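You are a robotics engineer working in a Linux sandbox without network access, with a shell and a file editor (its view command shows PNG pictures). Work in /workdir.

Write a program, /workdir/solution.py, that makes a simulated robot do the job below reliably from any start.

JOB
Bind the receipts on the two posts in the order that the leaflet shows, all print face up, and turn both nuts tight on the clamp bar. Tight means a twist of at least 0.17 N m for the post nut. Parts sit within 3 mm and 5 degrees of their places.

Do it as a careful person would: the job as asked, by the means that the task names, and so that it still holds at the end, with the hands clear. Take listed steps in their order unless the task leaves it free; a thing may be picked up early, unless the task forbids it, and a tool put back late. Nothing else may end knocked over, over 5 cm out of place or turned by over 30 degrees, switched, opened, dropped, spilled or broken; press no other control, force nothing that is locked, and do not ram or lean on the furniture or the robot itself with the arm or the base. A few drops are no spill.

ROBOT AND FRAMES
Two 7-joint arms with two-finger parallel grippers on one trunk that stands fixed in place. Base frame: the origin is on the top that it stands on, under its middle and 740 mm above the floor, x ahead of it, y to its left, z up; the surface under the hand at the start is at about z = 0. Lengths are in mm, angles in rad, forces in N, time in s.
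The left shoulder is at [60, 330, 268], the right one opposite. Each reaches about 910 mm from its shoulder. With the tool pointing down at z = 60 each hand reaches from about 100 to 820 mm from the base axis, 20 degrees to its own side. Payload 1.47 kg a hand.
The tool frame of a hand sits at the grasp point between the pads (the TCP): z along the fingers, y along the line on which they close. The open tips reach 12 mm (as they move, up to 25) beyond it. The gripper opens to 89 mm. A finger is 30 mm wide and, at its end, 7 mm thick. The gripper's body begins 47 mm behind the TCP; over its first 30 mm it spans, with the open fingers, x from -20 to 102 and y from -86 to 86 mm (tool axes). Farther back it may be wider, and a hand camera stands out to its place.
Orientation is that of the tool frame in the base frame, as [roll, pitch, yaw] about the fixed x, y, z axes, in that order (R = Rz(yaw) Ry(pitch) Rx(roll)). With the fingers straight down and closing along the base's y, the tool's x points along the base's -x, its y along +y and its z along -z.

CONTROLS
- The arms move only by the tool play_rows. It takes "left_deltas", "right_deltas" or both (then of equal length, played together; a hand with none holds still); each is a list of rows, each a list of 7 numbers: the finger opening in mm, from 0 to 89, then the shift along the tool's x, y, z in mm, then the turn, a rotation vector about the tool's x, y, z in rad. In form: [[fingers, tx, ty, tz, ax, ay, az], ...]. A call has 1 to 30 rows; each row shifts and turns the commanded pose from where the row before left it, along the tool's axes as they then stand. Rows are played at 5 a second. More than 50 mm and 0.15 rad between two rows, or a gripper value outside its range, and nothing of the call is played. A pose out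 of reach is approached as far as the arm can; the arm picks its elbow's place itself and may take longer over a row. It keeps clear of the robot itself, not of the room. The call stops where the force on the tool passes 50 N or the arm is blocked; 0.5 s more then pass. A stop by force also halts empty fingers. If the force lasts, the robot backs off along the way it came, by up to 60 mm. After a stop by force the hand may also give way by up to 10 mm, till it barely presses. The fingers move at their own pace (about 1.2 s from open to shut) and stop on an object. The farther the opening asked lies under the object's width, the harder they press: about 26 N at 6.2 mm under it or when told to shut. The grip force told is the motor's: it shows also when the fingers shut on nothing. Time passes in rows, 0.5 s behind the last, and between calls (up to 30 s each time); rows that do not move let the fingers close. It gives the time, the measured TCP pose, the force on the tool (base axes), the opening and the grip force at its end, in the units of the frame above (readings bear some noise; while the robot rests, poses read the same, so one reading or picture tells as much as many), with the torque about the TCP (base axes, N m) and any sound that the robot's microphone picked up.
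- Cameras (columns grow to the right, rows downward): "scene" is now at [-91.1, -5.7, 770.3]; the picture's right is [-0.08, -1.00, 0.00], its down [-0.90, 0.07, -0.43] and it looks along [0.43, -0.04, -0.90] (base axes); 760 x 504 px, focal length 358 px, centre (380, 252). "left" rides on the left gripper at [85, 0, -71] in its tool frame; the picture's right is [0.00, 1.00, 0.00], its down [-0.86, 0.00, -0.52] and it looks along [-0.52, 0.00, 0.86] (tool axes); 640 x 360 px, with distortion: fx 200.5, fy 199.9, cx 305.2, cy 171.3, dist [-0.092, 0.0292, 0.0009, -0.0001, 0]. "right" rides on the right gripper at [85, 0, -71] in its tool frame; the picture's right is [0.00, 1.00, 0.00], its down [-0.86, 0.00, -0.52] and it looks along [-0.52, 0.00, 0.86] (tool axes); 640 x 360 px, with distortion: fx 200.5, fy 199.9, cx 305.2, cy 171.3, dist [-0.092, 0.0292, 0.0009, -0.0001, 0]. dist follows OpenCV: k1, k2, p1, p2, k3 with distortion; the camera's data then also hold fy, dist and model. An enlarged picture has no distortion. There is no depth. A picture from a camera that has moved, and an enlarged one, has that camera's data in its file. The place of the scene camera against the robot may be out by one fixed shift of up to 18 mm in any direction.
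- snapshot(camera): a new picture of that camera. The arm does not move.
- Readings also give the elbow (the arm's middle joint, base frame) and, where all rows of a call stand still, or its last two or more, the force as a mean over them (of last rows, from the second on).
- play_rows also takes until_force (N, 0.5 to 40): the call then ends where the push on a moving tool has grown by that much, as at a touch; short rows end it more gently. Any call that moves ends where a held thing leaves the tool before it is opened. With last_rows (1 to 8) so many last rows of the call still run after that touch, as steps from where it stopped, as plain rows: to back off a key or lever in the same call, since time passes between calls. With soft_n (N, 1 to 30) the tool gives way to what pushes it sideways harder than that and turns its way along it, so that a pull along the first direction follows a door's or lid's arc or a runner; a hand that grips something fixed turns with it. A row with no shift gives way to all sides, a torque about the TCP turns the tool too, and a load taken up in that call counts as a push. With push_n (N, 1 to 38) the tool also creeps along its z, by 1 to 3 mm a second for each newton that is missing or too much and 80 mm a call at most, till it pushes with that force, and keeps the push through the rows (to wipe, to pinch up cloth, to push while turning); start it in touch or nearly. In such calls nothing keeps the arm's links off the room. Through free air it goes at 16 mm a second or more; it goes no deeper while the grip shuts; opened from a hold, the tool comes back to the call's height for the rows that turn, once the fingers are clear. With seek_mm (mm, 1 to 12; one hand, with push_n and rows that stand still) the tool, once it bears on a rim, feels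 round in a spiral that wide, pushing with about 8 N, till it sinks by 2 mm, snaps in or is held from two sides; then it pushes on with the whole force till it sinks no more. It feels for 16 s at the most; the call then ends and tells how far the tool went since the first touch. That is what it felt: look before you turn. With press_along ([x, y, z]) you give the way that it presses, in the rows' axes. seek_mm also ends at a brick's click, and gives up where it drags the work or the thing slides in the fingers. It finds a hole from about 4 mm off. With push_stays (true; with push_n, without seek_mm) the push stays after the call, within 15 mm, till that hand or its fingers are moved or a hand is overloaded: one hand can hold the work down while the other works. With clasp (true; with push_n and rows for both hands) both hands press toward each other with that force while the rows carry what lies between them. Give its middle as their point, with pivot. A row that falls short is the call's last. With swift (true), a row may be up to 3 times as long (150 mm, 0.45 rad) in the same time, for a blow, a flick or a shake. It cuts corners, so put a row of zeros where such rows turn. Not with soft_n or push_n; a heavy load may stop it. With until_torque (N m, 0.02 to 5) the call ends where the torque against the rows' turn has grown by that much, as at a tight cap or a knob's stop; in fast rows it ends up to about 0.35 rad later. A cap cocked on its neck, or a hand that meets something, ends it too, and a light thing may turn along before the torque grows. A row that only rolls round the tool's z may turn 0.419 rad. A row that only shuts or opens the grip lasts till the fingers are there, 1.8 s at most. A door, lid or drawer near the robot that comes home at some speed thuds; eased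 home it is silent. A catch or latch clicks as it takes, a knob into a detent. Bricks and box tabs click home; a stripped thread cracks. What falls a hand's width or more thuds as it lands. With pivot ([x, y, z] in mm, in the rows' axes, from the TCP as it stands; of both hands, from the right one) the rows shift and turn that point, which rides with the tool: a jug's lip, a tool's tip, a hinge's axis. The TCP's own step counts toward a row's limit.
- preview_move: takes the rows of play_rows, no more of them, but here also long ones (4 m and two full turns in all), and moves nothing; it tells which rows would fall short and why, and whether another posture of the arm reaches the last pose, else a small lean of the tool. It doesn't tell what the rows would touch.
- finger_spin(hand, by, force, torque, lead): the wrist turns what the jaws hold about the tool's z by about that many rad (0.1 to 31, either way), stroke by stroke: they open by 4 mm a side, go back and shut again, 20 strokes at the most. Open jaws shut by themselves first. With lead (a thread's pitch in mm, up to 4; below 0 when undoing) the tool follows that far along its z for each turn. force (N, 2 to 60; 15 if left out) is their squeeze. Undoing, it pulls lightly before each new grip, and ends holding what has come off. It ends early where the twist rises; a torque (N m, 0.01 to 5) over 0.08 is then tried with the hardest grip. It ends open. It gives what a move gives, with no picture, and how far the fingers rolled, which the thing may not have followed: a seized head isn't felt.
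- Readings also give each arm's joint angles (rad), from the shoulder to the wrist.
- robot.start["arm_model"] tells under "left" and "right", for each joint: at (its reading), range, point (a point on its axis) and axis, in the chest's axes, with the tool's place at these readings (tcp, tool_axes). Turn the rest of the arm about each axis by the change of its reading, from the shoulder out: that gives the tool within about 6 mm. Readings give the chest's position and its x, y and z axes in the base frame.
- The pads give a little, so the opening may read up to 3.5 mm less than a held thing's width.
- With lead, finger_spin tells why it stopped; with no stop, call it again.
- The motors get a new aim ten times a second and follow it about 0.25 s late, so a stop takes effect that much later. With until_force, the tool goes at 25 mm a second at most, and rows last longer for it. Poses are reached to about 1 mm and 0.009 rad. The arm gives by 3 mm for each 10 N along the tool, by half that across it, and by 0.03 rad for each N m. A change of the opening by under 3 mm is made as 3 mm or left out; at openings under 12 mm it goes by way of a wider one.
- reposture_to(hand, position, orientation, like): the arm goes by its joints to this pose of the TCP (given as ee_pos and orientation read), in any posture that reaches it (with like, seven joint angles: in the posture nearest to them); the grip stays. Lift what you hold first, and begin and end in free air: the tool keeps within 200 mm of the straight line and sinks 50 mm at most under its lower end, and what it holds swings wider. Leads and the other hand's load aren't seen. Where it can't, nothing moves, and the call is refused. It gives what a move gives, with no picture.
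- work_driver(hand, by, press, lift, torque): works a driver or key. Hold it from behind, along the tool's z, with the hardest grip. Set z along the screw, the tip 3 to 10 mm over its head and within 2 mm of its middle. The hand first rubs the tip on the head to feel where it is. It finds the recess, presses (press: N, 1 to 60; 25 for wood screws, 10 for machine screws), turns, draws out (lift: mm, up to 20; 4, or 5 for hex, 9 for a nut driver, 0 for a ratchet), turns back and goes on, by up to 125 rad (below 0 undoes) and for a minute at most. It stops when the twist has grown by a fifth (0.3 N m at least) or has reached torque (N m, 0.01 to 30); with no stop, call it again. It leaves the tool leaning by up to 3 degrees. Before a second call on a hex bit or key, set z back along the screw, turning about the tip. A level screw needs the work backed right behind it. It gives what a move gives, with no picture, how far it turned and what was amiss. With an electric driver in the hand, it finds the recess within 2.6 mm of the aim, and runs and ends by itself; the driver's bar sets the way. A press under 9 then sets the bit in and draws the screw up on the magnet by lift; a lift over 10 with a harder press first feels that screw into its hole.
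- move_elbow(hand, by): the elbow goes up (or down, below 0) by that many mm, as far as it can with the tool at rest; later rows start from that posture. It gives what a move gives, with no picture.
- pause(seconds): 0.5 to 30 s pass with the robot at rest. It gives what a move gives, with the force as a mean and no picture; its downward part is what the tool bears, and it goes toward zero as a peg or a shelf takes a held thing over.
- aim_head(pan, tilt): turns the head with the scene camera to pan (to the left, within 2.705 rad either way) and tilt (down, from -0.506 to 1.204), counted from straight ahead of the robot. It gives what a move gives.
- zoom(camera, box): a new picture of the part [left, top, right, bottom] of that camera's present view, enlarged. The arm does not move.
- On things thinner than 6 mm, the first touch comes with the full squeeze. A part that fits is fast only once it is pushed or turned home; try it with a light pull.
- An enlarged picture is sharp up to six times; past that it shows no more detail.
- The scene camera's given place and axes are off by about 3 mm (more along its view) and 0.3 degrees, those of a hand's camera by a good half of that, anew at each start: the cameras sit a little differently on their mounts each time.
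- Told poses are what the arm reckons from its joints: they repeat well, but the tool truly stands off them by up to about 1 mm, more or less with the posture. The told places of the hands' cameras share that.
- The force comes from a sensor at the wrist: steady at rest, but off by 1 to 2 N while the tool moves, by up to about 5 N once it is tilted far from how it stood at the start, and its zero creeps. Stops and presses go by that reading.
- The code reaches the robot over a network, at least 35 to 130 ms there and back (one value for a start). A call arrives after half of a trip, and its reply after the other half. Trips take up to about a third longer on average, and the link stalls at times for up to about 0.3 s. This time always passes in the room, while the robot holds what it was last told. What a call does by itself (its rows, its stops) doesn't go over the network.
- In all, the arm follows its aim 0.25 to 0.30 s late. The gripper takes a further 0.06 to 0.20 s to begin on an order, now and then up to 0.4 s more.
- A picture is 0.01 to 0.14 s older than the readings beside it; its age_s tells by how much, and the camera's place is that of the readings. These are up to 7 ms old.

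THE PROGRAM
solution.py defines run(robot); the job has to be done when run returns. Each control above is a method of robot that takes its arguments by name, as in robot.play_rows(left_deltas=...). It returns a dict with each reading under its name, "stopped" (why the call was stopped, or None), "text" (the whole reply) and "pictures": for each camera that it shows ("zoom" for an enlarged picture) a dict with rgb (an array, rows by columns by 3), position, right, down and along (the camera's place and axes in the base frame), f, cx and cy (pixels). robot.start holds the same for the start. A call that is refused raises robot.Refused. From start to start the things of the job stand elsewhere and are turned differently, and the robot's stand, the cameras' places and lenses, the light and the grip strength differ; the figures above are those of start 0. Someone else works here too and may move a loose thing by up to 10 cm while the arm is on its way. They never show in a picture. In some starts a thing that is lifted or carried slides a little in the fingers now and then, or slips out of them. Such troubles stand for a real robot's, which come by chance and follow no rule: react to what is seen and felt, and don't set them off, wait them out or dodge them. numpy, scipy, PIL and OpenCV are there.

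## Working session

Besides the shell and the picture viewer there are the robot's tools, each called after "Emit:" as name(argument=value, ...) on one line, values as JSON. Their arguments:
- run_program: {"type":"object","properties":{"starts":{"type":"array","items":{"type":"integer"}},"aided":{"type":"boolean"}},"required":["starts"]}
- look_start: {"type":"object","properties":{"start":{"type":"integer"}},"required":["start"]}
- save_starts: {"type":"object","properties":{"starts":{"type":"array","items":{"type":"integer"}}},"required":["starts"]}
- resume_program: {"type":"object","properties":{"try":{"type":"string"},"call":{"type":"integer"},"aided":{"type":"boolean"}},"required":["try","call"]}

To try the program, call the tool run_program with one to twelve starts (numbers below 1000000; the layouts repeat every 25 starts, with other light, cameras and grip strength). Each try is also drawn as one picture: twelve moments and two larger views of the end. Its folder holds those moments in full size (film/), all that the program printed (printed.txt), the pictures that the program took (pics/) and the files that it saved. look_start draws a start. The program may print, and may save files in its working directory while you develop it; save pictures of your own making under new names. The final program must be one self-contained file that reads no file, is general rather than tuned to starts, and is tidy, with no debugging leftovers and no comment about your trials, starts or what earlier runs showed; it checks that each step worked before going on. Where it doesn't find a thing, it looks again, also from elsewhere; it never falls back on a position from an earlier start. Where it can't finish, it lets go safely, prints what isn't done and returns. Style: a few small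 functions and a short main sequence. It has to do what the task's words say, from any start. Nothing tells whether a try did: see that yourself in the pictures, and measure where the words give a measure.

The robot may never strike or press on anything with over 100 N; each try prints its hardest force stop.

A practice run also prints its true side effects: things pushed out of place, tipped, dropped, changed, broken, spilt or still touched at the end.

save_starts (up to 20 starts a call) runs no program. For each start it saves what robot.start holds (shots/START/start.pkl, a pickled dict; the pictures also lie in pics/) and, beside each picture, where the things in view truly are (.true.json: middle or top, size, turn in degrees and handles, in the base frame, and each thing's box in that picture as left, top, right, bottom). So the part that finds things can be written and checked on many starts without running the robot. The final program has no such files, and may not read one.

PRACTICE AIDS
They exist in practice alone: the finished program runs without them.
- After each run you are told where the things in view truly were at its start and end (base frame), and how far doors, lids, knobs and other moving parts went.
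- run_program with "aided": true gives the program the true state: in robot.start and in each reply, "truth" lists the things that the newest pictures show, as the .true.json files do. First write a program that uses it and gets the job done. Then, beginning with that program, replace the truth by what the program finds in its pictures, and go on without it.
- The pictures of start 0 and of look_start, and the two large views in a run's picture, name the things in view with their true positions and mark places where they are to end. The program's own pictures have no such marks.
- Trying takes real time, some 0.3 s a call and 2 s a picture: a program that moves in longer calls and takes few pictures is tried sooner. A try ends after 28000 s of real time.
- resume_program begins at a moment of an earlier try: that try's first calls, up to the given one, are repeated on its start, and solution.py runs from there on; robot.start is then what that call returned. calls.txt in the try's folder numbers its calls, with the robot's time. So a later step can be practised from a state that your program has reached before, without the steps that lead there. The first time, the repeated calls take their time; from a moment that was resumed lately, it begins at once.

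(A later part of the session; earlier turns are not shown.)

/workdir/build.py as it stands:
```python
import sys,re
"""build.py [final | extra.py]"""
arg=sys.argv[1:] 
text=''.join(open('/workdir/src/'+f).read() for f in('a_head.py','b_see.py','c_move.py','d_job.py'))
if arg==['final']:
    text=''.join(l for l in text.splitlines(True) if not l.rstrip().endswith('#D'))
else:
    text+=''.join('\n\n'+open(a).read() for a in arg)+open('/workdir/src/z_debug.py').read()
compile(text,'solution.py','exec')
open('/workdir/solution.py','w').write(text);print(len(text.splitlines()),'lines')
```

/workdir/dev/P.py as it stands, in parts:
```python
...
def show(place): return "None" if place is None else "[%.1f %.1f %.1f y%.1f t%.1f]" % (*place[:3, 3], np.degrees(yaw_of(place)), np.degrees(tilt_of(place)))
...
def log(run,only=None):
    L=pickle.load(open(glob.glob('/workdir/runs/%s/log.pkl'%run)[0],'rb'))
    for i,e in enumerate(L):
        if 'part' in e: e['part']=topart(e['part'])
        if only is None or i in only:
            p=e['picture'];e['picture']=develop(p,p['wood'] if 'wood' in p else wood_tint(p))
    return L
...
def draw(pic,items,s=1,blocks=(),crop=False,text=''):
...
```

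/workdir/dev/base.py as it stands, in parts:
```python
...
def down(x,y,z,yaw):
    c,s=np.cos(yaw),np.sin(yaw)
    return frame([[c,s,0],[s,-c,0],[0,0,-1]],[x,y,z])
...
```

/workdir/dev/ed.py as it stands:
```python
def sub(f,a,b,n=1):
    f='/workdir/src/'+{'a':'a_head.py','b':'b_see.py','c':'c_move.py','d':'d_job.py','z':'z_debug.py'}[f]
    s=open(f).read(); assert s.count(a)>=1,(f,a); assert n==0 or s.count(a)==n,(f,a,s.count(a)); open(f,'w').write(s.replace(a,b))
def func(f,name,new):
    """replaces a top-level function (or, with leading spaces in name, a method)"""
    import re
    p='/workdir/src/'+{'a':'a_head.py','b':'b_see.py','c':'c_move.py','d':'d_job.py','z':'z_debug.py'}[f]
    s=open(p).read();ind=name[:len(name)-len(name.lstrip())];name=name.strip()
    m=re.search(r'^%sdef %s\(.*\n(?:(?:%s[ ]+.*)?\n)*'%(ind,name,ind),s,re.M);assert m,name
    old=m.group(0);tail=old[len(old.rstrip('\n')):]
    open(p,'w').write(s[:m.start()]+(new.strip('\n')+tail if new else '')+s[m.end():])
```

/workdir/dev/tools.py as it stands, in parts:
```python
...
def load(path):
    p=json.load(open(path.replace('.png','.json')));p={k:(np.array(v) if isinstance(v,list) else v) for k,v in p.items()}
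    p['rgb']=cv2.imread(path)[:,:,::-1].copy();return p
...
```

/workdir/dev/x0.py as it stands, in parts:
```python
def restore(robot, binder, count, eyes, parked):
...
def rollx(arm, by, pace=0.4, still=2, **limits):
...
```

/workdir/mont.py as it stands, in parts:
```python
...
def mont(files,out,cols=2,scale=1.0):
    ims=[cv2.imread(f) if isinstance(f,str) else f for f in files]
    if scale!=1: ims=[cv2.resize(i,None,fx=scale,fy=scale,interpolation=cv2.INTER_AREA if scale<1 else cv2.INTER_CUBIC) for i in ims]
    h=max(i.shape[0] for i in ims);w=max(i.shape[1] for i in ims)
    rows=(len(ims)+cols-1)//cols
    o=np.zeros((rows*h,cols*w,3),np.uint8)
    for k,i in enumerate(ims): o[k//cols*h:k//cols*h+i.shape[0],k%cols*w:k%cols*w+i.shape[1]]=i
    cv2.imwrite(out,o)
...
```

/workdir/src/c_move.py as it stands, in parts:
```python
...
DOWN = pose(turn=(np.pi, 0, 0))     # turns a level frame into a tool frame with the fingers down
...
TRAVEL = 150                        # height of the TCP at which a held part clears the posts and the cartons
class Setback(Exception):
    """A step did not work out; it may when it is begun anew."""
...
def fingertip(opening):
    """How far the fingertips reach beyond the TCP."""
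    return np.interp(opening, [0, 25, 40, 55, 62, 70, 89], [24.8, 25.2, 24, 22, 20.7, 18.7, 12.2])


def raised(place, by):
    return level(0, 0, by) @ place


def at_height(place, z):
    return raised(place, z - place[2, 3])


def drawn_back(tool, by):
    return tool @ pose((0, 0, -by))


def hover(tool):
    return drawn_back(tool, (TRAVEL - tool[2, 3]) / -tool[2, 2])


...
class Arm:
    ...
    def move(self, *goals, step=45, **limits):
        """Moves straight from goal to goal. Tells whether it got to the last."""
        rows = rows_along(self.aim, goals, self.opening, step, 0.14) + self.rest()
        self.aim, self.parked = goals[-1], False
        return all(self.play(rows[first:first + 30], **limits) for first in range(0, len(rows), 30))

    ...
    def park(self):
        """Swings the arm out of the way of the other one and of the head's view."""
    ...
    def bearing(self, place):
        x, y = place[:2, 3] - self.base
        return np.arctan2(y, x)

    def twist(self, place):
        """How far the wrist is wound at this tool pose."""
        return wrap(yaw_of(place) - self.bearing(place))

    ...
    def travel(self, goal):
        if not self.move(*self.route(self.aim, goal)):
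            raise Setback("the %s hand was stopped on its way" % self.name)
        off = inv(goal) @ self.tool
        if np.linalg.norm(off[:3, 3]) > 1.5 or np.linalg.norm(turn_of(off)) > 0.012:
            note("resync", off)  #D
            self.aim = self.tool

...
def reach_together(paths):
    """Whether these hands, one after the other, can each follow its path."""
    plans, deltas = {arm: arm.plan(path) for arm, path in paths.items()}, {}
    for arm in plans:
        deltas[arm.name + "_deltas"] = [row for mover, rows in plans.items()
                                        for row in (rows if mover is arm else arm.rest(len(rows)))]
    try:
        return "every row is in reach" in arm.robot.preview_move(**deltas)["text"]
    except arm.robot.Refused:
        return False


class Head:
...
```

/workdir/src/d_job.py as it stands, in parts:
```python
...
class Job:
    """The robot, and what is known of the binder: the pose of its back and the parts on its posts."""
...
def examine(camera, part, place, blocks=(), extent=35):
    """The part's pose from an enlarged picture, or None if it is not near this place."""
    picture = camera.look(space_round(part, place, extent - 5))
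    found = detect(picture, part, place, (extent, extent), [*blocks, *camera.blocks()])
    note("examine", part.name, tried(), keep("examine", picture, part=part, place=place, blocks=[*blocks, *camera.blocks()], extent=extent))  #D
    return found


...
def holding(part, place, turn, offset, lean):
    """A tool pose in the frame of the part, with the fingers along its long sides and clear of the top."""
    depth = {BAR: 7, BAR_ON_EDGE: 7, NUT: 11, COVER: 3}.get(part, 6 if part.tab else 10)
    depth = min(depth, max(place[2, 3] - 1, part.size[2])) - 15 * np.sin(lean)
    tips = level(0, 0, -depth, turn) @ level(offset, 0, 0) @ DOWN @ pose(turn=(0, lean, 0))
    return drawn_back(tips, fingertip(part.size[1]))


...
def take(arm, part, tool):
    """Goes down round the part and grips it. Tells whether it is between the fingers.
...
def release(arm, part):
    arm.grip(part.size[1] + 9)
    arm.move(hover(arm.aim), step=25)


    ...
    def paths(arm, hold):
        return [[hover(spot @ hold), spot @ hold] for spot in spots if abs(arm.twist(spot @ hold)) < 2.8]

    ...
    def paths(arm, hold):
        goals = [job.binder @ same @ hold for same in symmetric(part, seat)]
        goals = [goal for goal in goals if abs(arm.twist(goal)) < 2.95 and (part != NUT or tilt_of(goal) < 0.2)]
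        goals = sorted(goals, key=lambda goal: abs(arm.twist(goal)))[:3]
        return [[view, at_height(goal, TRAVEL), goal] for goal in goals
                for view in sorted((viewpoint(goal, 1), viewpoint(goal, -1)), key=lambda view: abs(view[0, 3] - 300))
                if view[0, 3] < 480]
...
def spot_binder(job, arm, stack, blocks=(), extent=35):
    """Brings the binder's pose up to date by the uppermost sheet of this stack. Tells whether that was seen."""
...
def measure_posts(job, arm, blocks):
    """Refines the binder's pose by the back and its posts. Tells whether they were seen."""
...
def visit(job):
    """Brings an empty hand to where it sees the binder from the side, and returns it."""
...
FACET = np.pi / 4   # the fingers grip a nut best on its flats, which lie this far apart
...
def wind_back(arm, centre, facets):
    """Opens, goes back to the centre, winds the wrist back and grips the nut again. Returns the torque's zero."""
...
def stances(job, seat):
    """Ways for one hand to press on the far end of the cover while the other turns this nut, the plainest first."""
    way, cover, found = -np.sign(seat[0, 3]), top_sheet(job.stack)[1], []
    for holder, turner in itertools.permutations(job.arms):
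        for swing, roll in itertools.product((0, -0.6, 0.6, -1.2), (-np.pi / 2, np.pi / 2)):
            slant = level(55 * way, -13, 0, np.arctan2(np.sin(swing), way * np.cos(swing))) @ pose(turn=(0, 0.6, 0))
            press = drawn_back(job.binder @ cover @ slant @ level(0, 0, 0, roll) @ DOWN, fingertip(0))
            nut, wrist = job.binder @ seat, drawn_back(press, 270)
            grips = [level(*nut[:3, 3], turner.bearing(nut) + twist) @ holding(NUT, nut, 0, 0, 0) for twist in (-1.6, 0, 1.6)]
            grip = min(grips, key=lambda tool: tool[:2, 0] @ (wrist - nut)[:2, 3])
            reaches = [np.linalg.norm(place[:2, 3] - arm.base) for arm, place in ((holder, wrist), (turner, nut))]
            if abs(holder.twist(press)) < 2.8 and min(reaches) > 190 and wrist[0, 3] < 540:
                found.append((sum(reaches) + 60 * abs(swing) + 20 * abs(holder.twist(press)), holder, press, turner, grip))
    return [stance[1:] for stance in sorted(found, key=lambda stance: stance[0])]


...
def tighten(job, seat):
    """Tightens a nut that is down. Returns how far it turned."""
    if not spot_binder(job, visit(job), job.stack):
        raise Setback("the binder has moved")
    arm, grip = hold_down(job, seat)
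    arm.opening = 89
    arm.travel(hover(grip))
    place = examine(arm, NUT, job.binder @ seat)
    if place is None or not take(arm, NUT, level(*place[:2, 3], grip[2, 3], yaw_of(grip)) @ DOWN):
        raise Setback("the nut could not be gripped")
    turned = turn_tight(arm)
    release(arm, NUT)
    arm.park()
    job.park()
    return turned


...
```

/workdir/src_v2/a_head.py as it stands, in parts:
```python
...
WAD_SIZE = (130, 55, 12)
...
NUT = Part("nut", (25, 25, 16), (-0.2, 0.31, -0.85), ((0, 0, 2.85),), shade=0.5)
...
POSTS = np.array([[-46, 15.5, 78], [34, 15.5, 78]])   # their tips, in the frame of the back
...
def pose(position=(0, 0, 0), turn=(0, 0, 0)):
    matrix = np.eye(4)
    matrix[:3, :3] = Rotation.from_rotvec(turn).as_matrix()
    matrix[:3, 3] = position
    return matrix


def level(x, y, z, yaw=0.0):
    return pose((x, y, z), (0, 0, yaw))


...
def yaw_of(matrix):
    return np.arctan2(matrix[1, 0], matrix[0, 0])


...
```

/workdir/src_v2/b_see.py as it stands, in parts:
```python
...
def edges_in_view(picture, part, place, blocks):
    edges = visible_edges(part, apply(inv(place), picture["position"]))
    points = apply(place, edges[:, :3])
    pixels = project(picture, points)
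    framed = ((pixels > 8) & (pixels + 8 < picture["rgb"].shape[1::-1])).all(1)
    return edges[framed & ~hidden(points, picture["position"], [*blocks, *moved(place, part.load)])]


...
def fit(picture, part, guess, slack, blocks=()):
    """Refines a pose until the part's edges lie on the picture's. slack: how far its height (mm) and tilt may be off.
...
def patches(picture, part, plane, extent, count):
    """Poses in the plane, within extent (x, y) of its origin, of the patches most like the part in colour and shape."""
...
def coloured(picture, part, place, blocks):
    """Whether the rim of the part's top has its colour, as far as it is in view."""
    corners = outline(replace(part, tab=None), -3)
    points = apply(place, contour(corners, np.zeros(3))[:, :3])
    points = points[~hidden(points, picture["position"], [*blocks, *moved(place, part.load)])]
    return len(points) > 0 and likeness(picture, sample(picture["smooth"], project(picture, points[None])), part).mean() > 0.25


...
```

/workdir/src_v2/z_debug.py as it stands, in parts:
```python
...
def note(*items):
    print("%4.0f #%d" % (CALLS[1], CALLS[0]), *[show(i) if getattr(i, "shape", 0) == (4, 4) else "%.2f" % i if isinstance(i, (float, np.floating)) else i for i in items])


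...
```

View /workdir/view/a.png

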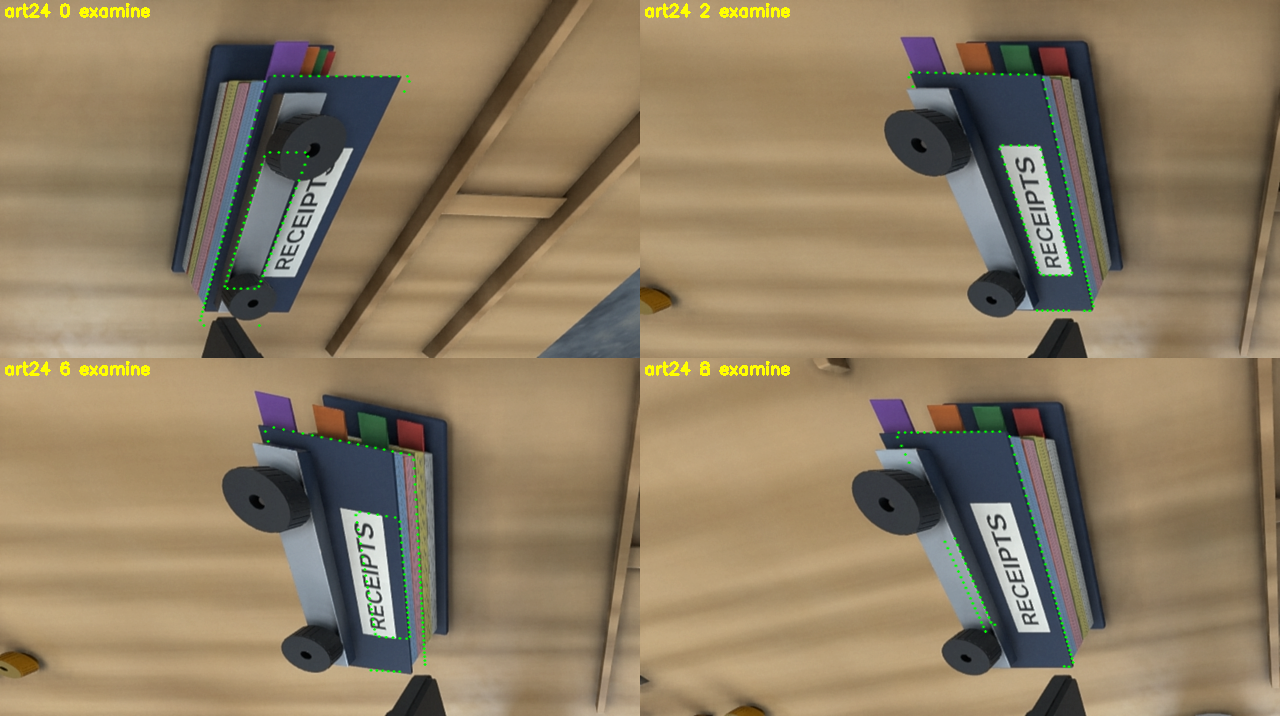

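```bash
cd /workdir && cat > dev/t4.py <<'E'
from P import *
for r,i,T in (('029_start24',0,level(326,-266,65.5,-0.015)),('028_start24',6,level(324.3,-262.2,65.5,np.radians(-13))),('028_start24',8,level(325.8,-254,65.5,np.radians(-12)))):
    e=log(r,[i])[i];pic=e['picture'];part=e['part']
    for g in (e['place'],T):
      for slack in ((10,.003),(1,.003)):
        place,sh=fit(pic,part,g,slack,e['blocks'])
        ed=edges_in_view(pic,part,place,e['blocks'])
        print(r,i,show(g),slack,show(place),np.array(sh),np.bincount(ed[:,6].astype(int)),coloured(pic,part,place,e['blocks']))
    print([show(p) for p in patches(pic,part,e['place'],(35,35),2)])
E
python dev/t4.py
```

```text
029_start24 0 [326.6 -265.9 66.0 y-0.7 t0.0] (10, 0.003) [325.9 -266.9 66.0 y-1.1 t0.0] [0.91 0.09] [96  0 23] True
029_start24 0 [326.6 -265.9 66.0 y-0.7 t0.0] (1, 0.003) [325.9 -266.9 66.0 y-1.2 t0.0] [0.91 0.09] [96  0 23] True
029_start24 0 [326.0 -266.0 65.5 y-0.9 t0.0] (10, 0.003) [325.9 -266.9 66.0 y-1.1 t0.0] [0.91 0.09] [96  0 23] True
029_start24 0 [326.0 -266.0 65.5 y-0.9 t0.0] (1, 0.003) [325.9 -267.2 65.6 y-1.2 t0.0] [0.95 0.09] [96  0 23] True
['[324.6 -265.9 66.0 y-0.7 t0.0]']
028_start24 6 [325.8 -265.6 66.0 y-1.5 t0.0] (10, 0.003) [321.9 -264.8 63.8 y-0.3 t0.0] [0.31 0.31] [60  0 52] True
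028_start24 6 [325.8 -265.6 66.0 y-1.5 t0.0] (1, 0.003) [322.2 -265.7 65.9 y0.0 t0.0] [0.31 0.31] [60  0 52] True
028_start24 6 [324.3 -262.2 65.5 y-13.0 t0.0] (10, 0.003) [324.0 -262.0 64.9 y-12.2 t0.0] [0.87 0.67] [62  0 52] True
028_start24 6 [324.3 -262.2 65.5 y-13.0 t0.0] (1, 0.003) [324.0 -262.1 65.1 y-12.2 t0.0] [0.87 0.62] [62  0 52] True
['[323.9 -261.6 66.0 y-9.5 t0.0]']
028_start24 8 [324.3 -262.2 66.0 y-13.0 t0.0] (10, 0.003) [323.6 -264.0 65.3 y-12.2 t0.0] [0.81 0.27] [61  0 52] True
028_start24 8 [324.3 -262.2 66.0 y-13.0 t0.0] (1, 0.003) [323.5 -264.2 65.7 y-12.2 t0.0] [0.76 0.27] [61  0 52] True
028_start24 8 [325.8 -254.0 65.5 y-12.0 t0.0] (10, 0.003) [325.8 -254.0 65.1 y-12.1 t0.0] [0.96 1.  ] [62  0 52] True
028_start24 8 [325.8 -254.0 65.5 y-12.0 t0.0] (1, 0.003) [325.8 -254.1 65.3 y-12.1 t0.0] [0.96 1.  ] [62  0 52] True
['[326.2 -262.7 66.0 y-9.0 t0.0]']
```

```bash
cd /workdir && cat > dev/t4.py <<'E'
from P import *
e=log('029_start24',[0])[0];pic=e['picture'];part=e['part']
ims=[]
for T in (level(325.9,-266.9,66,np.radians(-1.1)),level(326,-266,65.3,np.radians(-1.0))):
    ims.append(draw(pic,[(part,T,1)],2.5,e['blocks'],crop=True))
mont(ims,'view/a.png',2)
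E
python dev/t4.py
```

```text
(no output)
```

View /workdir/view/a.png

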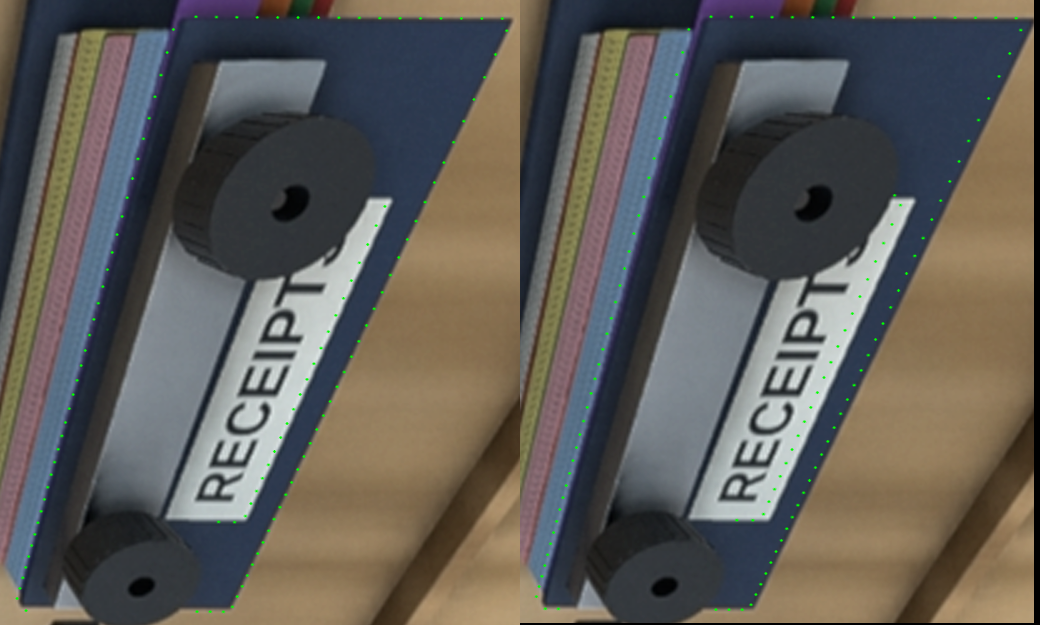

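```bash
cd /workdir && cd dev && python - <<'E'
from ed import *
sub('d','''    if not spot_binder(job, visit(job), job.stack):
        raise Setback("the binder has moved")
    arm, grip''','''    arm = visit(job)
    spot_binder(job, arm, job.stack)
    if not measure_posts(job, arm, ()):
        raise Setback("the binder has moved")
    arm, grip''')
E
cd .. && cat > dev/x5.py <<'E'
def run(robot):
    job = restore(robot, level(332.6, -266.0, 9, np.radians(-0.7)), 12, [(84.11, -1.72, -70.16), (83.63, -1.6, -69.59)], (False, True))
    arm = job.arms[0]
    arm.wood = np.array([0.154, -0.283, 4.32])
    job.arms[1].wood = np.array([0.13, -0.258, 4.46])
    arm.opening = 15
    release(arm, NUT)
    global turn_tight
    plain = turn_tight

    def turn_tight(arm):
        note("first", plain(arm))
        note("again", plain(arm))
        holder = job.arms[1]
        holder.aim = holder.tool
        holder.move(raised(holder.aim, 10))
        centre = arm.tool[:3, 3]
        for step in range(8):
            if step % 8 == 0:
                zero = wind_back(arm, centre, 1)
                note("zero", zero)
            rollx(arm, FACET / 8, still=2)
        return 0

    tighten(job, job.stack[11][1])
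    arm = visit(job)
    spot_binder(job, arm, job.stack)
    measure_posts(job, arm, ())
E
python build.py dev/x0.py dev/x5.py
```

```text
1262 lines
```

Emit:
resume_program(try="026_start24", call=806)

```text
start 24: the program crashed; ended at 975 s after 19 calls; force stops 0; side effects: none; picture: runs/030_start24/film.png
truly, at the start (base frame, mm): binder back middle [334.0, -267.0, 44.0], turned 0.0 degrees; receipt wad middle [382.0, -25.0, 6.0], turned -93.0 degrees; tab divider middle [267.0, -475.0, 13.0], turned -93.0 degrees; receipt wad middle [227.0, -72.0, 6.0], turned -104.0 degrees; tab divider middle [437.0, -484.0, 13.0], turned -93.0 degrees; receipt wad middle [483.0, -85.0, 6.0], turned -95.0 degrees; tab divider middle [182.0, -471.0, 13.0], turned -93.0 degrees; receipt wad middle [96.0, -169.0, 6.0], turned 147.0 degrees; tab divider middle [352.0, -480.0, 13.0], turned -93.0 degrees; binder cover middle [376.0, -453.0, 15.0], turned -139.0 degrees; clamp bar middle [395.0, -372.0, 9.0], turned -176.0 degrees; post nut middle [317.0, -160.0, 8.0], turned 167.0 degrees; post nut middle [378.0, -150.0, 8.0], turned 33.0 degrees; divider rest middle [310.0, -470.0, 6.0], turned -93.0 degrees; rubber band carton middle [532.0, 90.0, 13.0], turned -93.0 degrees; index tab carton middle [598.0, 50.0, 20.0], turned -86.0 degrees
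truly, at the end (base frame, mm): binder back middle [333.0, -267.0, 44.0], turned -1.0 degrees; receipt wad middle [327.0, -266.0, 15.0], turned -1.0 degrees; tab divider middle [334.0, -266.0, 22.0], turned -1.0 degrees; receipt wad middle [328.0, -267.0, 28.0], turned -1.0 degrees; tab divider middle [334.0, -266.0, 35.0], turned -1.0 degrees; receipt wad middle [326.0, -266.0, 42.0], turned -1.0 degrees; tab divider middle [333.0, -266.0, 49.0], turned -1.0 degrees; receipt wad middle [327.0, -266.0, 55.0], turned -1.0 degrees; tab divider middle [334.0, -267.0, 62.0], turned -1.0 degrees; binder cover middle [326.0, -267.0, 64.0], turned -1.0 degrees; clamp bar middle [327.0, -251.0, 70.0], turned 180.0 degrees; post nut middle [287.0, -250.0, 82.0], turned -59.0 degrees; post nut middle [367.0, -252.0, 83.0], turned 113.0 degrees; platen roller middle [239.0, 590.0, 19.0], turned -90.0 degrees; roller rest middle [240.0, 590.0, 11.0], turned -90.0 degrees; divider rest middle [310.0, -470.0, 6.0], turned -93.0 degrees
 969 #8 resync [-0.6 -0.0 1.6 y-0.0 t0.1]
 969 #9 examine cover ['0.69 [325.5 -261.1 77.7 y179.0 t0.0]', '0.69 [325.6 -260.9 77.9 y178.9 t0.4]'] 0
 969 #10 posts [1.] [332.4 -267.4 8.8 y-0.9 t0.0] 1
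end: robot time 975, calls 19, cpu 1
Traceback (most recent call last):
  File "solution.py", line 1259, in run
    plain_run(Spy(robot))
    ~~~~~~~~~^^^^^^^^^^^^
  File "solution.py", line 1198, in run
    tighten(job, job.stack[11][1])
    ~~~~~~~^^^^^^^^^^^^^^^^^^^^^^^
  File "solution.py", line 1083, in tighten
    arm, grip = hold_down(job, seat)
                ~~~~~~~~~^^^^^^^^^^^
  File "solution.py", line 1061, in hold_down
    raise Setback("the hands cannot both get at the binder")
<run_path>.Setback: the hands cannot both get at the binder
```

```bash
cd /workdir; sed -E 's/ G [0-9.]+//; s/\|  \| \[\]//; s/wrist [-0-9.]+//' runs/030_start24/printed.txt | cut -c1-150 | head -50
```

```text
 969 #8 resync [-0.6 -0.0 1.6 y-0.0 t0.1]
 969 #9 examine cover ['0.69 [325.5 -261.1 77.7 y179.0 t0.0]', '0.69 [325.6 -260.9 77.9 y178.9 t0.4]'] 0
 969 #10 posts [1.] [332.4 -267.4 8.8 y-0.9 t0.0] 1
end: robot time 975, calls 19, cpu 1
Traceback (most recent call last):
  File "solution.py", line 1259, in run
    plain_run(Spy(robot))
    ~~~~~~~~~^^^^^^^^^^^^
  File "solution.py", line 1198, in run
    tighten(job, job.stack[11][1])
    ~~~~~~~^^^^^^^^^^^^^^^^^^^^^^^
  File "solution.py", line 1083, in tighten
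    arm, grip = hold_down(job, seat)
                ~~~~~~~~~^^^^^^^^^^^
  File "solution.py", line 1061, in hold_down
    raise Setback("the hands cannot both get at the binder")
<run_path>.Setback: the hands cannot both get at the binder
```

```bash
cd /workdir && cd dev && python - <<'E'
from ed import *
sub('c','''    try:
        return "every row is in reach" in arm.robot.preview_move(**deltas)["text"]
    except arm.robot.Refused:
        return False
''','''    try:
        text = arm.robot.preview_move(**deltas)["text"]
    except arm.robot.Refused as refusal:
        text = str(refusal)
    if "every row is in reach" not in text: note("  no:", [(a.name, show(p[1 % len(p)])) for a, p in paths.items()], len(deltas[arm.name + "_deltas"]), text[:260].replace("\\n", " "))  #D
    return "every row is in reach" in text
''')
sub('d','(0, -0.6, 0.6, -1.2)','(0, -0.6, 0.6, -1.2, 1.0)')
E
cd .. && python build.py dev/x0.py dev/x5.py
```

```text
1264 lines
```

Emit:
resume_program(try="026_start24", call=806)

```text
start 24: the program ran to its end; ended at 1099 s after 107 calls; force stops 0; side effects: none; picture: runs/031_start24/film.png
truly, at the start (base frame, mm): binder back middle [334.0, -267.0, 44.0], turned 0.0 degrees; receipt wad middle [382.0, -25.0, 6.0], turned -93.0 degrees; tab divider middle [267.0, -475.0, 13.0], turned -93.0 degrees; receipt wad middle [227.0, -72.0, 6.0], turned -104.0 degrees; tab divider middle [437.0, -484.0, 13.0], turned -93.0 degrees; receipt wad middle [483.0, -85.0, 6.0], turned -95.0 degrees; tab divider middle [182.0, -471.0, 13.0], turned -93.0 degrees; receipt wad middle [96.0, -169.0, 6.0], turned 147.0 degrees; tab divider middle [352.0, -480.0, 13.0], turned -93.0 degrees; binder cover middle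 [376.0, -453.0, 15.0], turned -139.0 degrees; clamp bar middle [395.0, -372.0, 9.0], turned -176.0 degrees; post nut middle [317.0, -160.0, 8.0], turned 167.0 degrees; post nut middle [378.0, -150.0, 8.0], turned 33.0 degrees; divider rest middle [310.0, -470.0, 6.0], turned -93.0 degrees; rubber band carton middle [532.0, 90.0, 13.0], turned -93.0 degrees; index tab carton middle [598.0, 50.0, 20.0], turned -86.0 degrees
truly, at the end (base frame, mm): binder back middle [332.0, -266.0, 44.0], turned -2.0 degrees; receipt wad middle [327.0, -265.0, 15.0], turned -2.0 degrees; tab divider middle [334.0, -265.0, 21.0], turned -2.0 degrees; receipt wad middle [327.0, -265.0, 28.0], turned -2.0 degrees; tab divider middle [333.0, -265.0, 35.0], turned -2.0 degrees; receipt wad middle [326.0, -265.0, 42.0], turned -2.0 degrees; tab divider middle [333.0, -265.0, 48.0], turned -2.0 degrees; receipt wad middle [326.0, -265.0, 55.0], turned -2.0 degrees; tab divider middle [333.0, -265.0, 62.0], turned -2.0 degrees; binder cover middle [326.0, -266.0, 64.0], turned -2.0 degrees; clamp bar middle [327.0, -250.0, 70.0], turned 178.0 degrees; post nut middle [287.0, -248.0, 82.0], turned -60.0 degrees; post nut middle [367.0, -251.0, 82.0], turned 106.0 degrees; divider rest middle [310.0, -470.0, 6.0], turned -93.0 degrees; cover rest middle [475.0, -240.0, 6.0], turned -90.0 degrees; platen roller middle [239.0, 590.0, 19.0], turned -90.0 degrees
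 y-89.0 t0.1] w 23.20 twist 0.09 wrist 1.59 turned 4.12
1036 #58   turn [366.7 -251.1 105.9 y-100.1 t0.1] w 23.20 twist 0.07 wrist 1.77 turned 4.32
1038 #59   turn [366.8 -251.1 105.8 y-111.5 t0.1] w 23.20 twist 0.10 wrist 1.95 turned 4.52
1039 #60   turn [367.0 -251.1 105.8 y-122.5 t0.3] w 23.20 twist 0.10 wrist 2.13 turned 4.71
1045 #65   turn [366.6 -251.3 105.3 y-43.8 t0.4] w 23.20 twist 0.07 wrist 0.86 turned 4.91
1046 #66   turn [366.6 -251.2 105.3 y-54.9 t0.3] w 23.20 twist 0.03 wrist 1.03 turned 5.11
1048 #67   turn [366.6 -251.3 105.2 y-66.4 t0.5] w 23.20 twist 0.10 wrist 1.21 turned 5.30
1049 #68   turn [366.6 -251.3 105.2 y-77.7 t0.4] w 23.20 twist 0.07 wrist 1.40 turned 5.50
1050 #69   turn [366.7 -251.3 105.2 y-88.7 t0.4] w 23.20 twist 0.08 wrist 1.57 turned 5.69
1051 #70   turn [366.7 -251.3 105.1 y-100.0 t0.4] w 23.20 twist 0.09 wrist 1.76 turned 5.89
1052 #71   turn [366.7 -251.4 105.1 y-111.2 t0.6] w 23.20 twist 0.09 wrist 1.93 turned 6.09
1053 #72   turn [366.8 -251.3 105.1 y-122.7 t0.4] w 23.20 twist 0.06 wrist 2.12 turned 6.28
1060 #77   turn [366.6 -251.3 105.8 y-43.7 t0.2] w 23.20 twist 0.07 wrist 0.85 turned 6.48
1061 #78   turn [366.6 -251.2 105.7 y-54.8 t0.2] w 23.60 twist 0.29 wrist 1.04 turned 6.68
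1061 #78 first 6.48
1067 #83   turn [366.2 -251.0 105.7 y-20.8 t0.1] w 24.80 twist 0.23 wrist 0.49 turned 0.20
1067 #83 again 0.00
1072 #88 zero -0.01
1074 #89 [366.7 -251.5 105.4 y18.2 t0.2] w 24.80 G 19.90 F [1.8, -0.5, 0.3] T [0.01, 0.14, 0.17] wr -0.15 |  | []
1075 #90 [366.6 -251.6 105.3 y12.4 t0.2] w 24.80 G 20.60 F [0.3, -0.3, -0.1] T [0.13, 0.12, 0.08] wr -0.06 |  | []
1076 #91 [366.6 -251.5 105.3 y6.7 t0.2] w 24.80 G 19.30 F [0.3, 0.5, 0.3] T [-0.03, 0.09, 0.08] wr 0.04 |  | []
1077 #92 [366.6 -251.5 105.3 y0.9 t0.2] w 23.90 G 18.60 F [0.7, -0.1, -0.1] T [0.02, 0.1, -0.06] wr 0.14 |  | []
1079 #93 [366.5 -251.5 105.2 y-4.7 t0.2] w 23.20 G 21.40 F [0.4, 0.0, 0.3] T [0.03, 0.12, -0.06] wr 0.23 |  | []
1080 #94 [366.5 -251.4 105.2 y-9.4 t0.2] w 23.60 G 22.30 F [1.1, -0.4, 0.2] T [0.0, 0.2, 0.37] wr 0.31 |  | []
1081 #95 [366.5 -251.6 105.2 y-15.1 t0.4] w 23.90 G 21.50 F [0.8, 0.0, 0.0] T [-0.03, 0.12, 0.28] wr 0.39 |  | []
1082 #96 [366.5 -251.5 105.2 y-20.9 t0.2] w 24.80 G 22.10 F [-0.8, -1.4, 1.6] T [0.03, 0.07, 0.23] wr 0.49 |  | []
1098 #106 examine cover ['0.96 [325.5 -265.4 65.8 y-2.7 t0.7]', '0.95 [325.5 -265.3 65.5 y-2.4 t0.0]'] 3
1098 #107 posts [1.] [331.9 -264.7 9.0 y-2.1 t0.0] 4
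end: robot time 1098, calls 107, cpu 2
```

```bash
cd /workdir; sed -E 's/ G [0-9.]+//; s/\|  \| \[\]//; s/wrist [-0-9.]+//' runs/031_start24/printed.txt | cut -c1-400 | head -70
```

```text
 969 #8 resync [-0.3 -0.6 1.8 y-0.1 t0.1]
 969 #9 examine cover ['0.68 [325.4 -260.9 77.9 y179.1 t0.0]', '0.46 [325.5 -262.2 76.0 y178.9 t2.2]'] 0
 969 #10 posts [1.] [332.3 -267.4 8.7 y-0.9 t0.0] 1
 975 #14 stance left [263.8 -267.5 86.2 y-148.2 t34.4] [366.6 -252.4 104.9 y-77.5 t0.0]
 983 #17   ! left [263.6 -266.5 93.6 y-148.0 t34.2] w 0.00 F [3.0, -2.1, -0.3] stopped in row 4 (left hand): the force on the tool changed by as much as was asked; the c []
 988 #20 examine nut ['0.80 [366.5 -251.0 90.8 y-1.4 t0.0]', '0.80 [366.5 -251.0 90.8 y-1.4 t0.0]'] 2
 995 #24 take nut [366.5 -251.0 104.9 y-77.5 t0.0] short -1.03 [-0.   -0.2  -0.57] width 24.50
1000 #29   turn [366.1 -251.3 105.1 y-44.0 t0.2] w 24.50 twist -0.02  turned 0.20
1002 #30   turn [366.2 -251.2 105.1 y-55.2 t0.2] w 24.50 twist -0.02  turned 0.39
1003 #31   turn [366.3 -251.1 105.1 y-66.6 t0.3] w 24.50 twist -0.01  turned 0.59
1004 #32   turn [366.4 -251.1 105.1 y-77.6 t0.3] w 24.50 twist -0.02  turned 0.79
1005 #33   turn [366.5 -251.0 105.0 y-88.9 t0.4] w 24.50 twist -0.01  turned 0.98
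1006 #34   turn [366.5 -250.7 105.0 y-100.2 t0.2] w 24.50 twist 0.02  turned 1.18
1008 #35   turn [366.7 -250.4 105.0 y-111.7 t0.3] w 24.50 twist 0.04  turned 1.37
1009 #36   turn [366.9 -250.5 105.1 y-123.1 t0.2] w 23.20 twist 0.03  turned 1.57
1016 #41   turn [366.9 -251.7 105.4 y-44.0 t0.2] w 23.20 twist 0.01  turned 1.77
1017 #42   turn [366.8 -251.7 105.3 y-55.4 t0.2] w 23.20 twist 0.03  turned 1.96
1018 #43   turn [366.7 -251.7 105.3 y-66.6 t0.3] w 23.20 twist 0.04  turned 2.16
1019 #44   turn [366.7 -251.7 105.3 y-77.7 t0.2] w 23.20 twist 0.04  turned 2.36
1020 #45   turn [366.6 -251.7 105.3 y-89.0 t0.1] w 23.20 twist 0.08  turned 2.55
1022 #46   turn [366.8 -251.8 104.9 y-100.2 t0.4] w 23.20 twist 0.05  turned 2.75
1023 #47   turn [366.8 -251.8 104.9 y-111.2 t0.2] w 23.20 twist 0.07  turned 2.95
1024 #48   turn [366.7 -251.8 104.9 y-122.7 t0.2] w 23.20 twist 0.02  turned 3.14
1030 #53   turn [366.6 -251.3 106.0 y-43.8 t0.1] w 23.20 twist 0.05  turned 3.34
1032 #54   turn [366.6 -251.3 106.0 y-55.1 t0.0] w 23.20 twist 0.07  turned 3.53
1033 #55   turn [366.6 -251.2 105.9 y-66.5 t0.1] w 23.20 twist 0.06  turned 3.73
1034 #56   turn [366.6 -251.2 105.9 y-77.5 t0.1] w 23.20 twist 0.08  turned 3.93
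1035 #57   turn [366.7 -251.1 105.9 y-89.0 t0.1] w 23.20 twist 0.09  turned 4.12
1036 #58   turn [366.7 -251.1 105.9 y-100.1 t0.1] w 23.20 twist 0.07  turned 4.32
1038 #59   turn [366.8 -251.1 105.8 y-111.5 t0.1] w 23.20 twist 0.10  turned 4.52
1039 #60   turn [367.0 -251.1 105.8 y-122.5 t0.3] w 23.20 twist 0.10  turned 4.71
1045 #65   turn [366.6 -251.3 105.3 y-43.8 t0.4] w 23.20 twist 0.07  turned 4.91
1046 #66   turn [366.6 -251.2 105.3 y-54.9 t0.3] w 23.20 twist 0.03  turned 5.11
1048 #67   turn [366.6 -251.3 105.2 y-66.4 t0.5] w 23.20 twist 0.10  turned 5.30
1049 #68   turn [366.6 -251.3 105.2 y-77.7 t0.4] w 23.20 twist 0.07  turned 5.50
1050 #69   turn [366.7 -251.3 105.2 y-88.7 t0.4] w 23.20 twist 0.08  turned 5.69
1051 #70   turn [366.7 -251.3 105.1 y-100.0 t0.4] w 23.20 twist 0.09  turned 5.89
1052 #71   turn [366.7 -251.4 105.1 y-111.2 t0.6] w 23.20 twist 0.09  turned 6.09
1053 #72   turn [366.8 -251.3 105.1 y-122.7 t0.4] w 23.20 twist 0.06  turned 6.28
1060 #77   turn [366.6 -251.3 105.8 y-43.7 t0.2] w 23.20 twist 0.07  turned 6.48
1061 #78   turn [366.6 -251.2 105.7 y-54.8 t0.2] w 23.60 twist 0.29  turned 6.68
1061 #78 first 6.48
1067 #83   turn [366.2 -251.0 105.7 y-20.8 t0.1] w 24.80 twist 0.23  turned 0.20
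1067 #83 again 0.00
1072 #88 zero -0.01
1074 #89 [366.7 -251.5 105.4 y18.2 t0.2] w 24.80 F [1.8, -0.5, 0.3] T [0.01, 0.14, 0.17] wr -0.15 
1075 #90 [366.6 -251.6 105.3 y12.4 t0.2] w 24.80 F [0.3, -0.3, -0.1] T [0.13, 0.12, 0.08] wr -0.06 
1076 #91 [366.6 -251.5 105.3 y6.7 t0.2] w 24.80 F [0.3, 0.5, 0.3] T [-0.03, 0.09, 0.08] wr 0.04 
1077 #92 [366.6 -251.5 105.3 y0.9 t0.2] w 23.90 F [0.7, -0.1, -0.1] T [0.02, 0.1, -0.06] wr 0.14 
1079 #93 [366.5 -251.5 105.2 y-4.7 t0.2] w 23.20 F [0.4, 0.0, 0.3] T [0.03, 0.12, -0.06] wr 0.23 
1080 #94 [366.5 -251.4 105.2 y-9.4 t0.2] w 23.60 F [1.1, -0.4, 0.2] T [0.0, 0.2, 0.37] wr 0.31 
1081 #95 [366.5 -251.6 105.2 y-15.1 t0.4] w 23.90 F [0.8, 0.0, 0.0] T [-0.03, 0.12, 0.28] wr 0.39 
1082 #96 [366.5 -251.5 105.2 y-20.9 t0.2] w 24.80 F [-0.8, -1.4, 1.6] T [0.03, 0.07, 0.23] wr 0.49 
1098 #106 examine cover ['0.96 [325.5 -265.4 65.8 y-2.7 t0.7]', '0.95 [325.5 -265.3 65.5 y-2.4 t0.0]'] 3
1098 #107 posts [1.] [331.9 -264.7 9.0 y-2.1 t0.0] 4
end: robot time 1098, calls 107, cpu 2
```

```bash
cd /workdir && cd dev && python - <<'E'
from ed import *
func('d','stances','''
def stances(job, seat):
    """Ways for one hand to turn this nut while the other blocks the far end of the stack, the plainest first.

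    Each gives the blocking hand with its path, and the turning hand with its pose in the middle of a stroke.
    """
    nut, found = job.binder @ seat, []
    far_end = job.binder @ level(-6, 0, 38, np.pi * (seat[0, 3] > 0)) @ level(48, -WAD_SIZE[1] / 2, 0)
    for (blocker, turner), swing, lean, roll in itertools.product(
            itertools.permutations(job.arms), (0, 0.5, 1, 1.5), (0.4, 0.7), (-np.pi / 2, np.pi / 2)):
        slant = level(0, -15 * np.cos(swing) - 6 * np.sin(swing), 0, -swing) @ pose(turn=(0, lean, 0)) @ level(0, 0, 0, roll)
        beside, against = (drawn_back(far_end @ level(0, -gap, 0) @ slant @ DOWN, fingertip(0)) for gap in (12, 0))
        wrist = drawn_back(against, 270)
        grips = [level(*nut[:3, 3], turner.bearing(nut) + twist) @ holding(NUT, nut, 0, 0, 0) for twist in (-1.4, 0, 1.4)]
        grip = min(grips, key=lambda tool: tool[:2, 0] @ (wrist - nut)[:2, 3])
        reaches = np.array([np.linalg.norm(at[:2, 3] - arm.base) for arm, at in ((blocker, wrist), (turner, nut))])
        crowding = max(0, against[:2, 0] @ (nut - against)[:2, 3])
        if abs(blocker.twist(against)) < 2.7 and reaches.min() > 190 and wrist[0, 3] < 540:
            cost = np.maximum(reaches, 330).sum() + 2 * crowding + 20 * abs(blocker.twist(against)) - 150 * lean
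            found.append((cost, blocker, [at_height(beside, TRAVEL), beside, against], turner, grip))
    return [stance[1:] for stance in sorted(found, key=lambda stance: stance[0])]
''')
func('d','hold_down','''
def block(job, seat):
    """Sets one hand against the stack, so that it cannot turn along with this nut. Returns the stance."""
    job.park()
    for blocker, path, turner, grip in stances(job, seat)[len(job.failed):]:
        strokes = [grip @ pose(turn=(0, 0, way * FACET)) for way in (-1, 1)]
        job.failed.append(path)
        if reach_together({blocker: path, turner: [hover(grip), *strokes]}):
            note("stance", blocker.name, path[2], grip)  #D
            blocker.opening = 0
            blocker.travel(path[0])
            if not blocker.move(path[1], until_force=5):
                raise Setback("something is in the way beside the binder")
            blocker.move(path[2], step=5, until_force=3)
            return blocker, path, turner, grip
    job.failed = []
    raise Setback("the hands cannot both get at the binder")
''')
func('d','tighten','''
def tighten(job, seat):
    """Tightens a nut that is down. Returns how far it turned."""
    arm = visit(job)
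    spot_binder(job, arm, job.stack)
    if not measure_posts(job, arm, ()):
        raise Setback("the binder has moved")
    blocker, path, arm, grip = block(job, seat)
    arm.opening = 89
    arm.travel(hover(grip))
    place = examine(arm, NUT, job.binder @ seat)
    if place is None or not take(arm, NUT, level(*place[:2, 3], grip[2, 3], yaw_of(grip)) @ DOWN):
        raise Setback("the nut could not be gripped")
    turned = turn_tight(arm)
    release(arm, NUT)
    blocker.move(path[1])
    arm.park()
    return turned
''')
E
cd .. && python - <<'E' > dev/x6.py
import json
d=json.load(open('/workdir/dev/layouts.json'))
print("BINDERS =",[(L[0][1][0],L[0][1][1],L[0][2]) for L in d])
print('''
def run(robot):
    job = Job(robot)
    job.park()
    global note
    loud, note = note, lambda *a: None
    for i, (x, y, yaw) in enumerate(BINDERS):
        job.binder = level(x, y, 9, np.radians(yaw))
        out = []
        for post in range(2):
            seat = level(*POSTS[post, :2], 82)
            S = stances(job, seat)
            marks = ""
            for blocker, path, turner, grip in S[:8]:
                strokes = [grip @ pose(turn=(0, 0, way * FACET)) for way in (-1, 1)]
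                ok = reach_together({blocker: path, turner: [hover(grip), *strokes]})
                marks += blocker.name[0].upper() if ok else "."
            out.append("%d %s" % (len(S), marks))
        loud("L", i, (x, y, yaw), out)
    note = loud
    job.binder = level(305, -68, 9, 1.59)
    for place in (level(40, -223, 16), level(-21, -98, 16), level(98, 1, 16), level(155, -330, 16), level(23, -134, 16), level(21, 111, 16), level(38, -184, 16)):
        for arm in job.arms:
            row = []
            for lean in (0, 0.25, 0.45, 0.65, 0.85):
                note = lambda *a: None
                s = ""
                for k in range(8):
                    tool = place @ holding(NUT, place, k * np.pi / 4, 0, lean)
                    above = hover(tool)
                    s += "t" if abs(arm.twist(above)) > 2.95 else "Y" if arm.reaches([above, tool, above]) else "."
                row.append(s)
            loud("nut", place[:2, 3], arm.name, row)
''')
E
python build.py dev/x6.py
```

```text
1244 lines
```

Emit:
run_program(starts=[0])

```text
start 0: the program ran to its end; ended at 75 s after 891 calls; force stops 0; side effects: none; picture: runs/032_start0/film.png
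truly, at the start (base frame, mm): binder back middle [305.0, -68.0, 44.0], turned 91.0 degrees; receipt wad middle [306.0, 291.0, 6.0], turned -82.0 degrees; tab divider middle [309.0, -259.0, 13.0], turned -88.0 degrees; receipt wad middle [133.0, 201.0, 6.0], turned -93.0 degrees; tab divider middle [479.0, -254.0, 13.0], turned -88.0 degrees; receipt wad middle [443.0, 196.0, 6.0], turned -85.0 degrees; tab divider middle [224.0, -261.0, 13.0], turned -88.0 degrees; receipt wad middle [140.0, -77.0, 6.0], turned -158.0 degrees; tab divider middle [394.0, -256.0, 13.0], turned -88.0 degrees; binder cover middle [449.0, -15.0, 11.0], turned -107.0 degrees; clamp bar middle [377.0, 24.0, 5.0], turned -91.0 degrees; post nut middle [40.0, -223.0, 8.0], turned 110.0 degrees; post nut middle [308.0, 115.0, 8.0], turned 137.0 degrees; divider rest middle [352.0, -250.0, 6.0], turned -88.0 degrees; leaflet middle [632.0, -50.0, 133.0], turned -92.0 degrees; cover rest middle [475.0, -40.0, 6.0], turned -90.0 degrees
truly, at the end (base frame, mm): binder back middle [305.0, -68.0, 44.0], turned 91.0 degrees; receipt wad middle [306.0, 291.0, 6.0], turned -82.0 degrees; tab divider middle [309.0, -259.0, 13.0], turned -88.0 degrees; receipt wad middle [133.0, 201.0, 6.0], turned -93.0 degrees; tab divider middle [479.0, -254.0, 13.0], turned -88.0 degrees; receipt wad middle [443.0, 196.0, 6.0], turned -85.0 degrees; tab divider middle [224.0, -261.0, 13.0], turned -88.0 degrees; receipt wad middle [140.0, -77.0, 6.0], turned -158.0 degrees; tab divider middle [394.0, -256.0, 13.0], turned -88.0 degrees; binder cover middle [449.0, -15.0, 11.0], turned -107.0 degrees; clamp bar middle [377.0, 24.0, 5.0], turned -91.0 degrees; post nut middle [40.0, -223.0, 8.0], turned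 110.0 degrees; post nut middle [308.0, 115.0, 8.0], turned 137.0 degrees; ribbon cassette middle [230.0, 480.0, 16.0], turned -90.0 degrees; thumb nut middle [230.0, 395.0, 8.0], turned -90.0 degrees; print head middle [305.0, 455.0, 6.0], turned -90.0 degrees
LRLLR']
  15 #143 L 8 (240.0, -14.0, 38.0) ['26 LRLRLLRR', '26 R.L.LR.R']
  15 #159 L 9 (290.0, -52.0, -91.0) ['20 .RRRL.RR', '28 LLLLLLLL']
  15 #175 L 10 (259.0, -60.0, 65.0) ['28 LLLLLLLR', '18 L..LRLR.']
  15 #191 L 11 (292.0, -57.0, -91.0) ['22 R.RRRLR.', '28 LLLLLLLL']
  15 #207 L 12 (317.0, -342.0, -85.0) ['16 RR..R.R.', '26 LLLLLLLL']
  15 #223 L 13 (306.0, 44.0, 84.0) ['28 LLLLLLLL', '30 RR.RRRRR']
  15 #239 L 14 (234.0, -293.0, 168.0) ['21 LL..L.L.', '14 ........']
  15 #255 L 15 (323.0, -72.0, -88.0) ['24 .RRRRRRL', '24 LLLLLLLL']
  15 #271 L 16 (305.0, 31.0, 83.0) ['28 LLLLLLLL', '28 R.RRRRRR']
  15 #287 L 17 (194.0, -17.0, -34.0) ['24 RRRRRRRR', '22 LLLLLLL.']
  15 #303 L 18 (325.0, -52.0, 138.0) ['28 LLLLLLLL', '24 RRRRRRRR']
  15 #319 L 19 (274.0, -62.0, -64.0) ['18 RRRR....', '28 LLLLLLLL']
  15 #335 L 20 (336.0, -80.0, -101.0) ['24 R.LRRRRR', '21 LLLLLLLL']
  15 #350 L 21 (216.0, -320.0, -68.0) ['7 .R.R.RR', '14 ........']
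  15 #366 L 22 (295.0, 33.0, 101.0) ['28 LLLLLLLL', '24 .RRRRRRR']
  15 #382 L 23 (325.0, -19.0, -88.0) ['24 R.RRRRRR', '24 LLLLLLLL']
  15 #398 L 24 (334.0, -267.0, 0.0) ['22 RRRRRRR.', '22 LLLLLLLL']
  15 #433 nut [  40. -223.] right ['......t.', '......t.', '......t.', '.....Yt.', '.....Yt.']
  15 #468 nut [  40. -223.] left ['..t.....', '..t.....', '..t.....', '..t.....', '..t..Y..']
  15 #508 nut [-21. -98.] right ['........', '.YYY....', '........', '........', '........']
  15 #543 nut [-21. -98.] left ['..t.....', '..t.....', '..t.....', '..t.....', '..t.....']
  15 #578 nut [98.  1.] right ['YY.Y.YtY', '...YYYt.', '...YYYt.', '...YYYt.', '...YYYt.']
  15 #613 nut [98.  1.] left ['YYtY.Y.Y', '..tYYY..', '..tYYY..', '..tYYY..', '..tYYY..']
  15 #646 nut [ 155. -330.] right ['....t...', '....t...', '....t...', 't...t...', 't...t...']
  15 #681 nut [ 155. -330.] left ['..t.....', '..t.....', '..t.....', '..t.....', '..t.....']
  15 #716 nut [  23. -134.] right ['YYYYYYtY', 'Y...YYtY', '....YYt.', '....Y.t.', '....Y.t.']
  15 #751 nut [  23. -134.] left ['..t.Y...', '..t.YY..', '..t.YY..', '..t.Y...', '..t.Y...']
  15 #786 nut [ 21. 111.] right ['.Y....t.', '...YY.t.', '....Y.t.', '....Y.t.', '....Y.t.']
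  15 #821 nut [ 21. 111.] left ['YYtYY..Y', '..tYY...', '..t.Y...', '..t.Y...', '..t.Y...']
  15 #856 nut [  38. -184.] right ['......t.', '.....Yt.', '.....Yt.', '.....Yt.', 'Y....Yt.']
  15 #891 nut [  38. -184.] left ['..t.....', '..t.....', '..t.....', '..t..Y..', '..t..Y..']
end: robot time 15, calls 891, cpu 3
```

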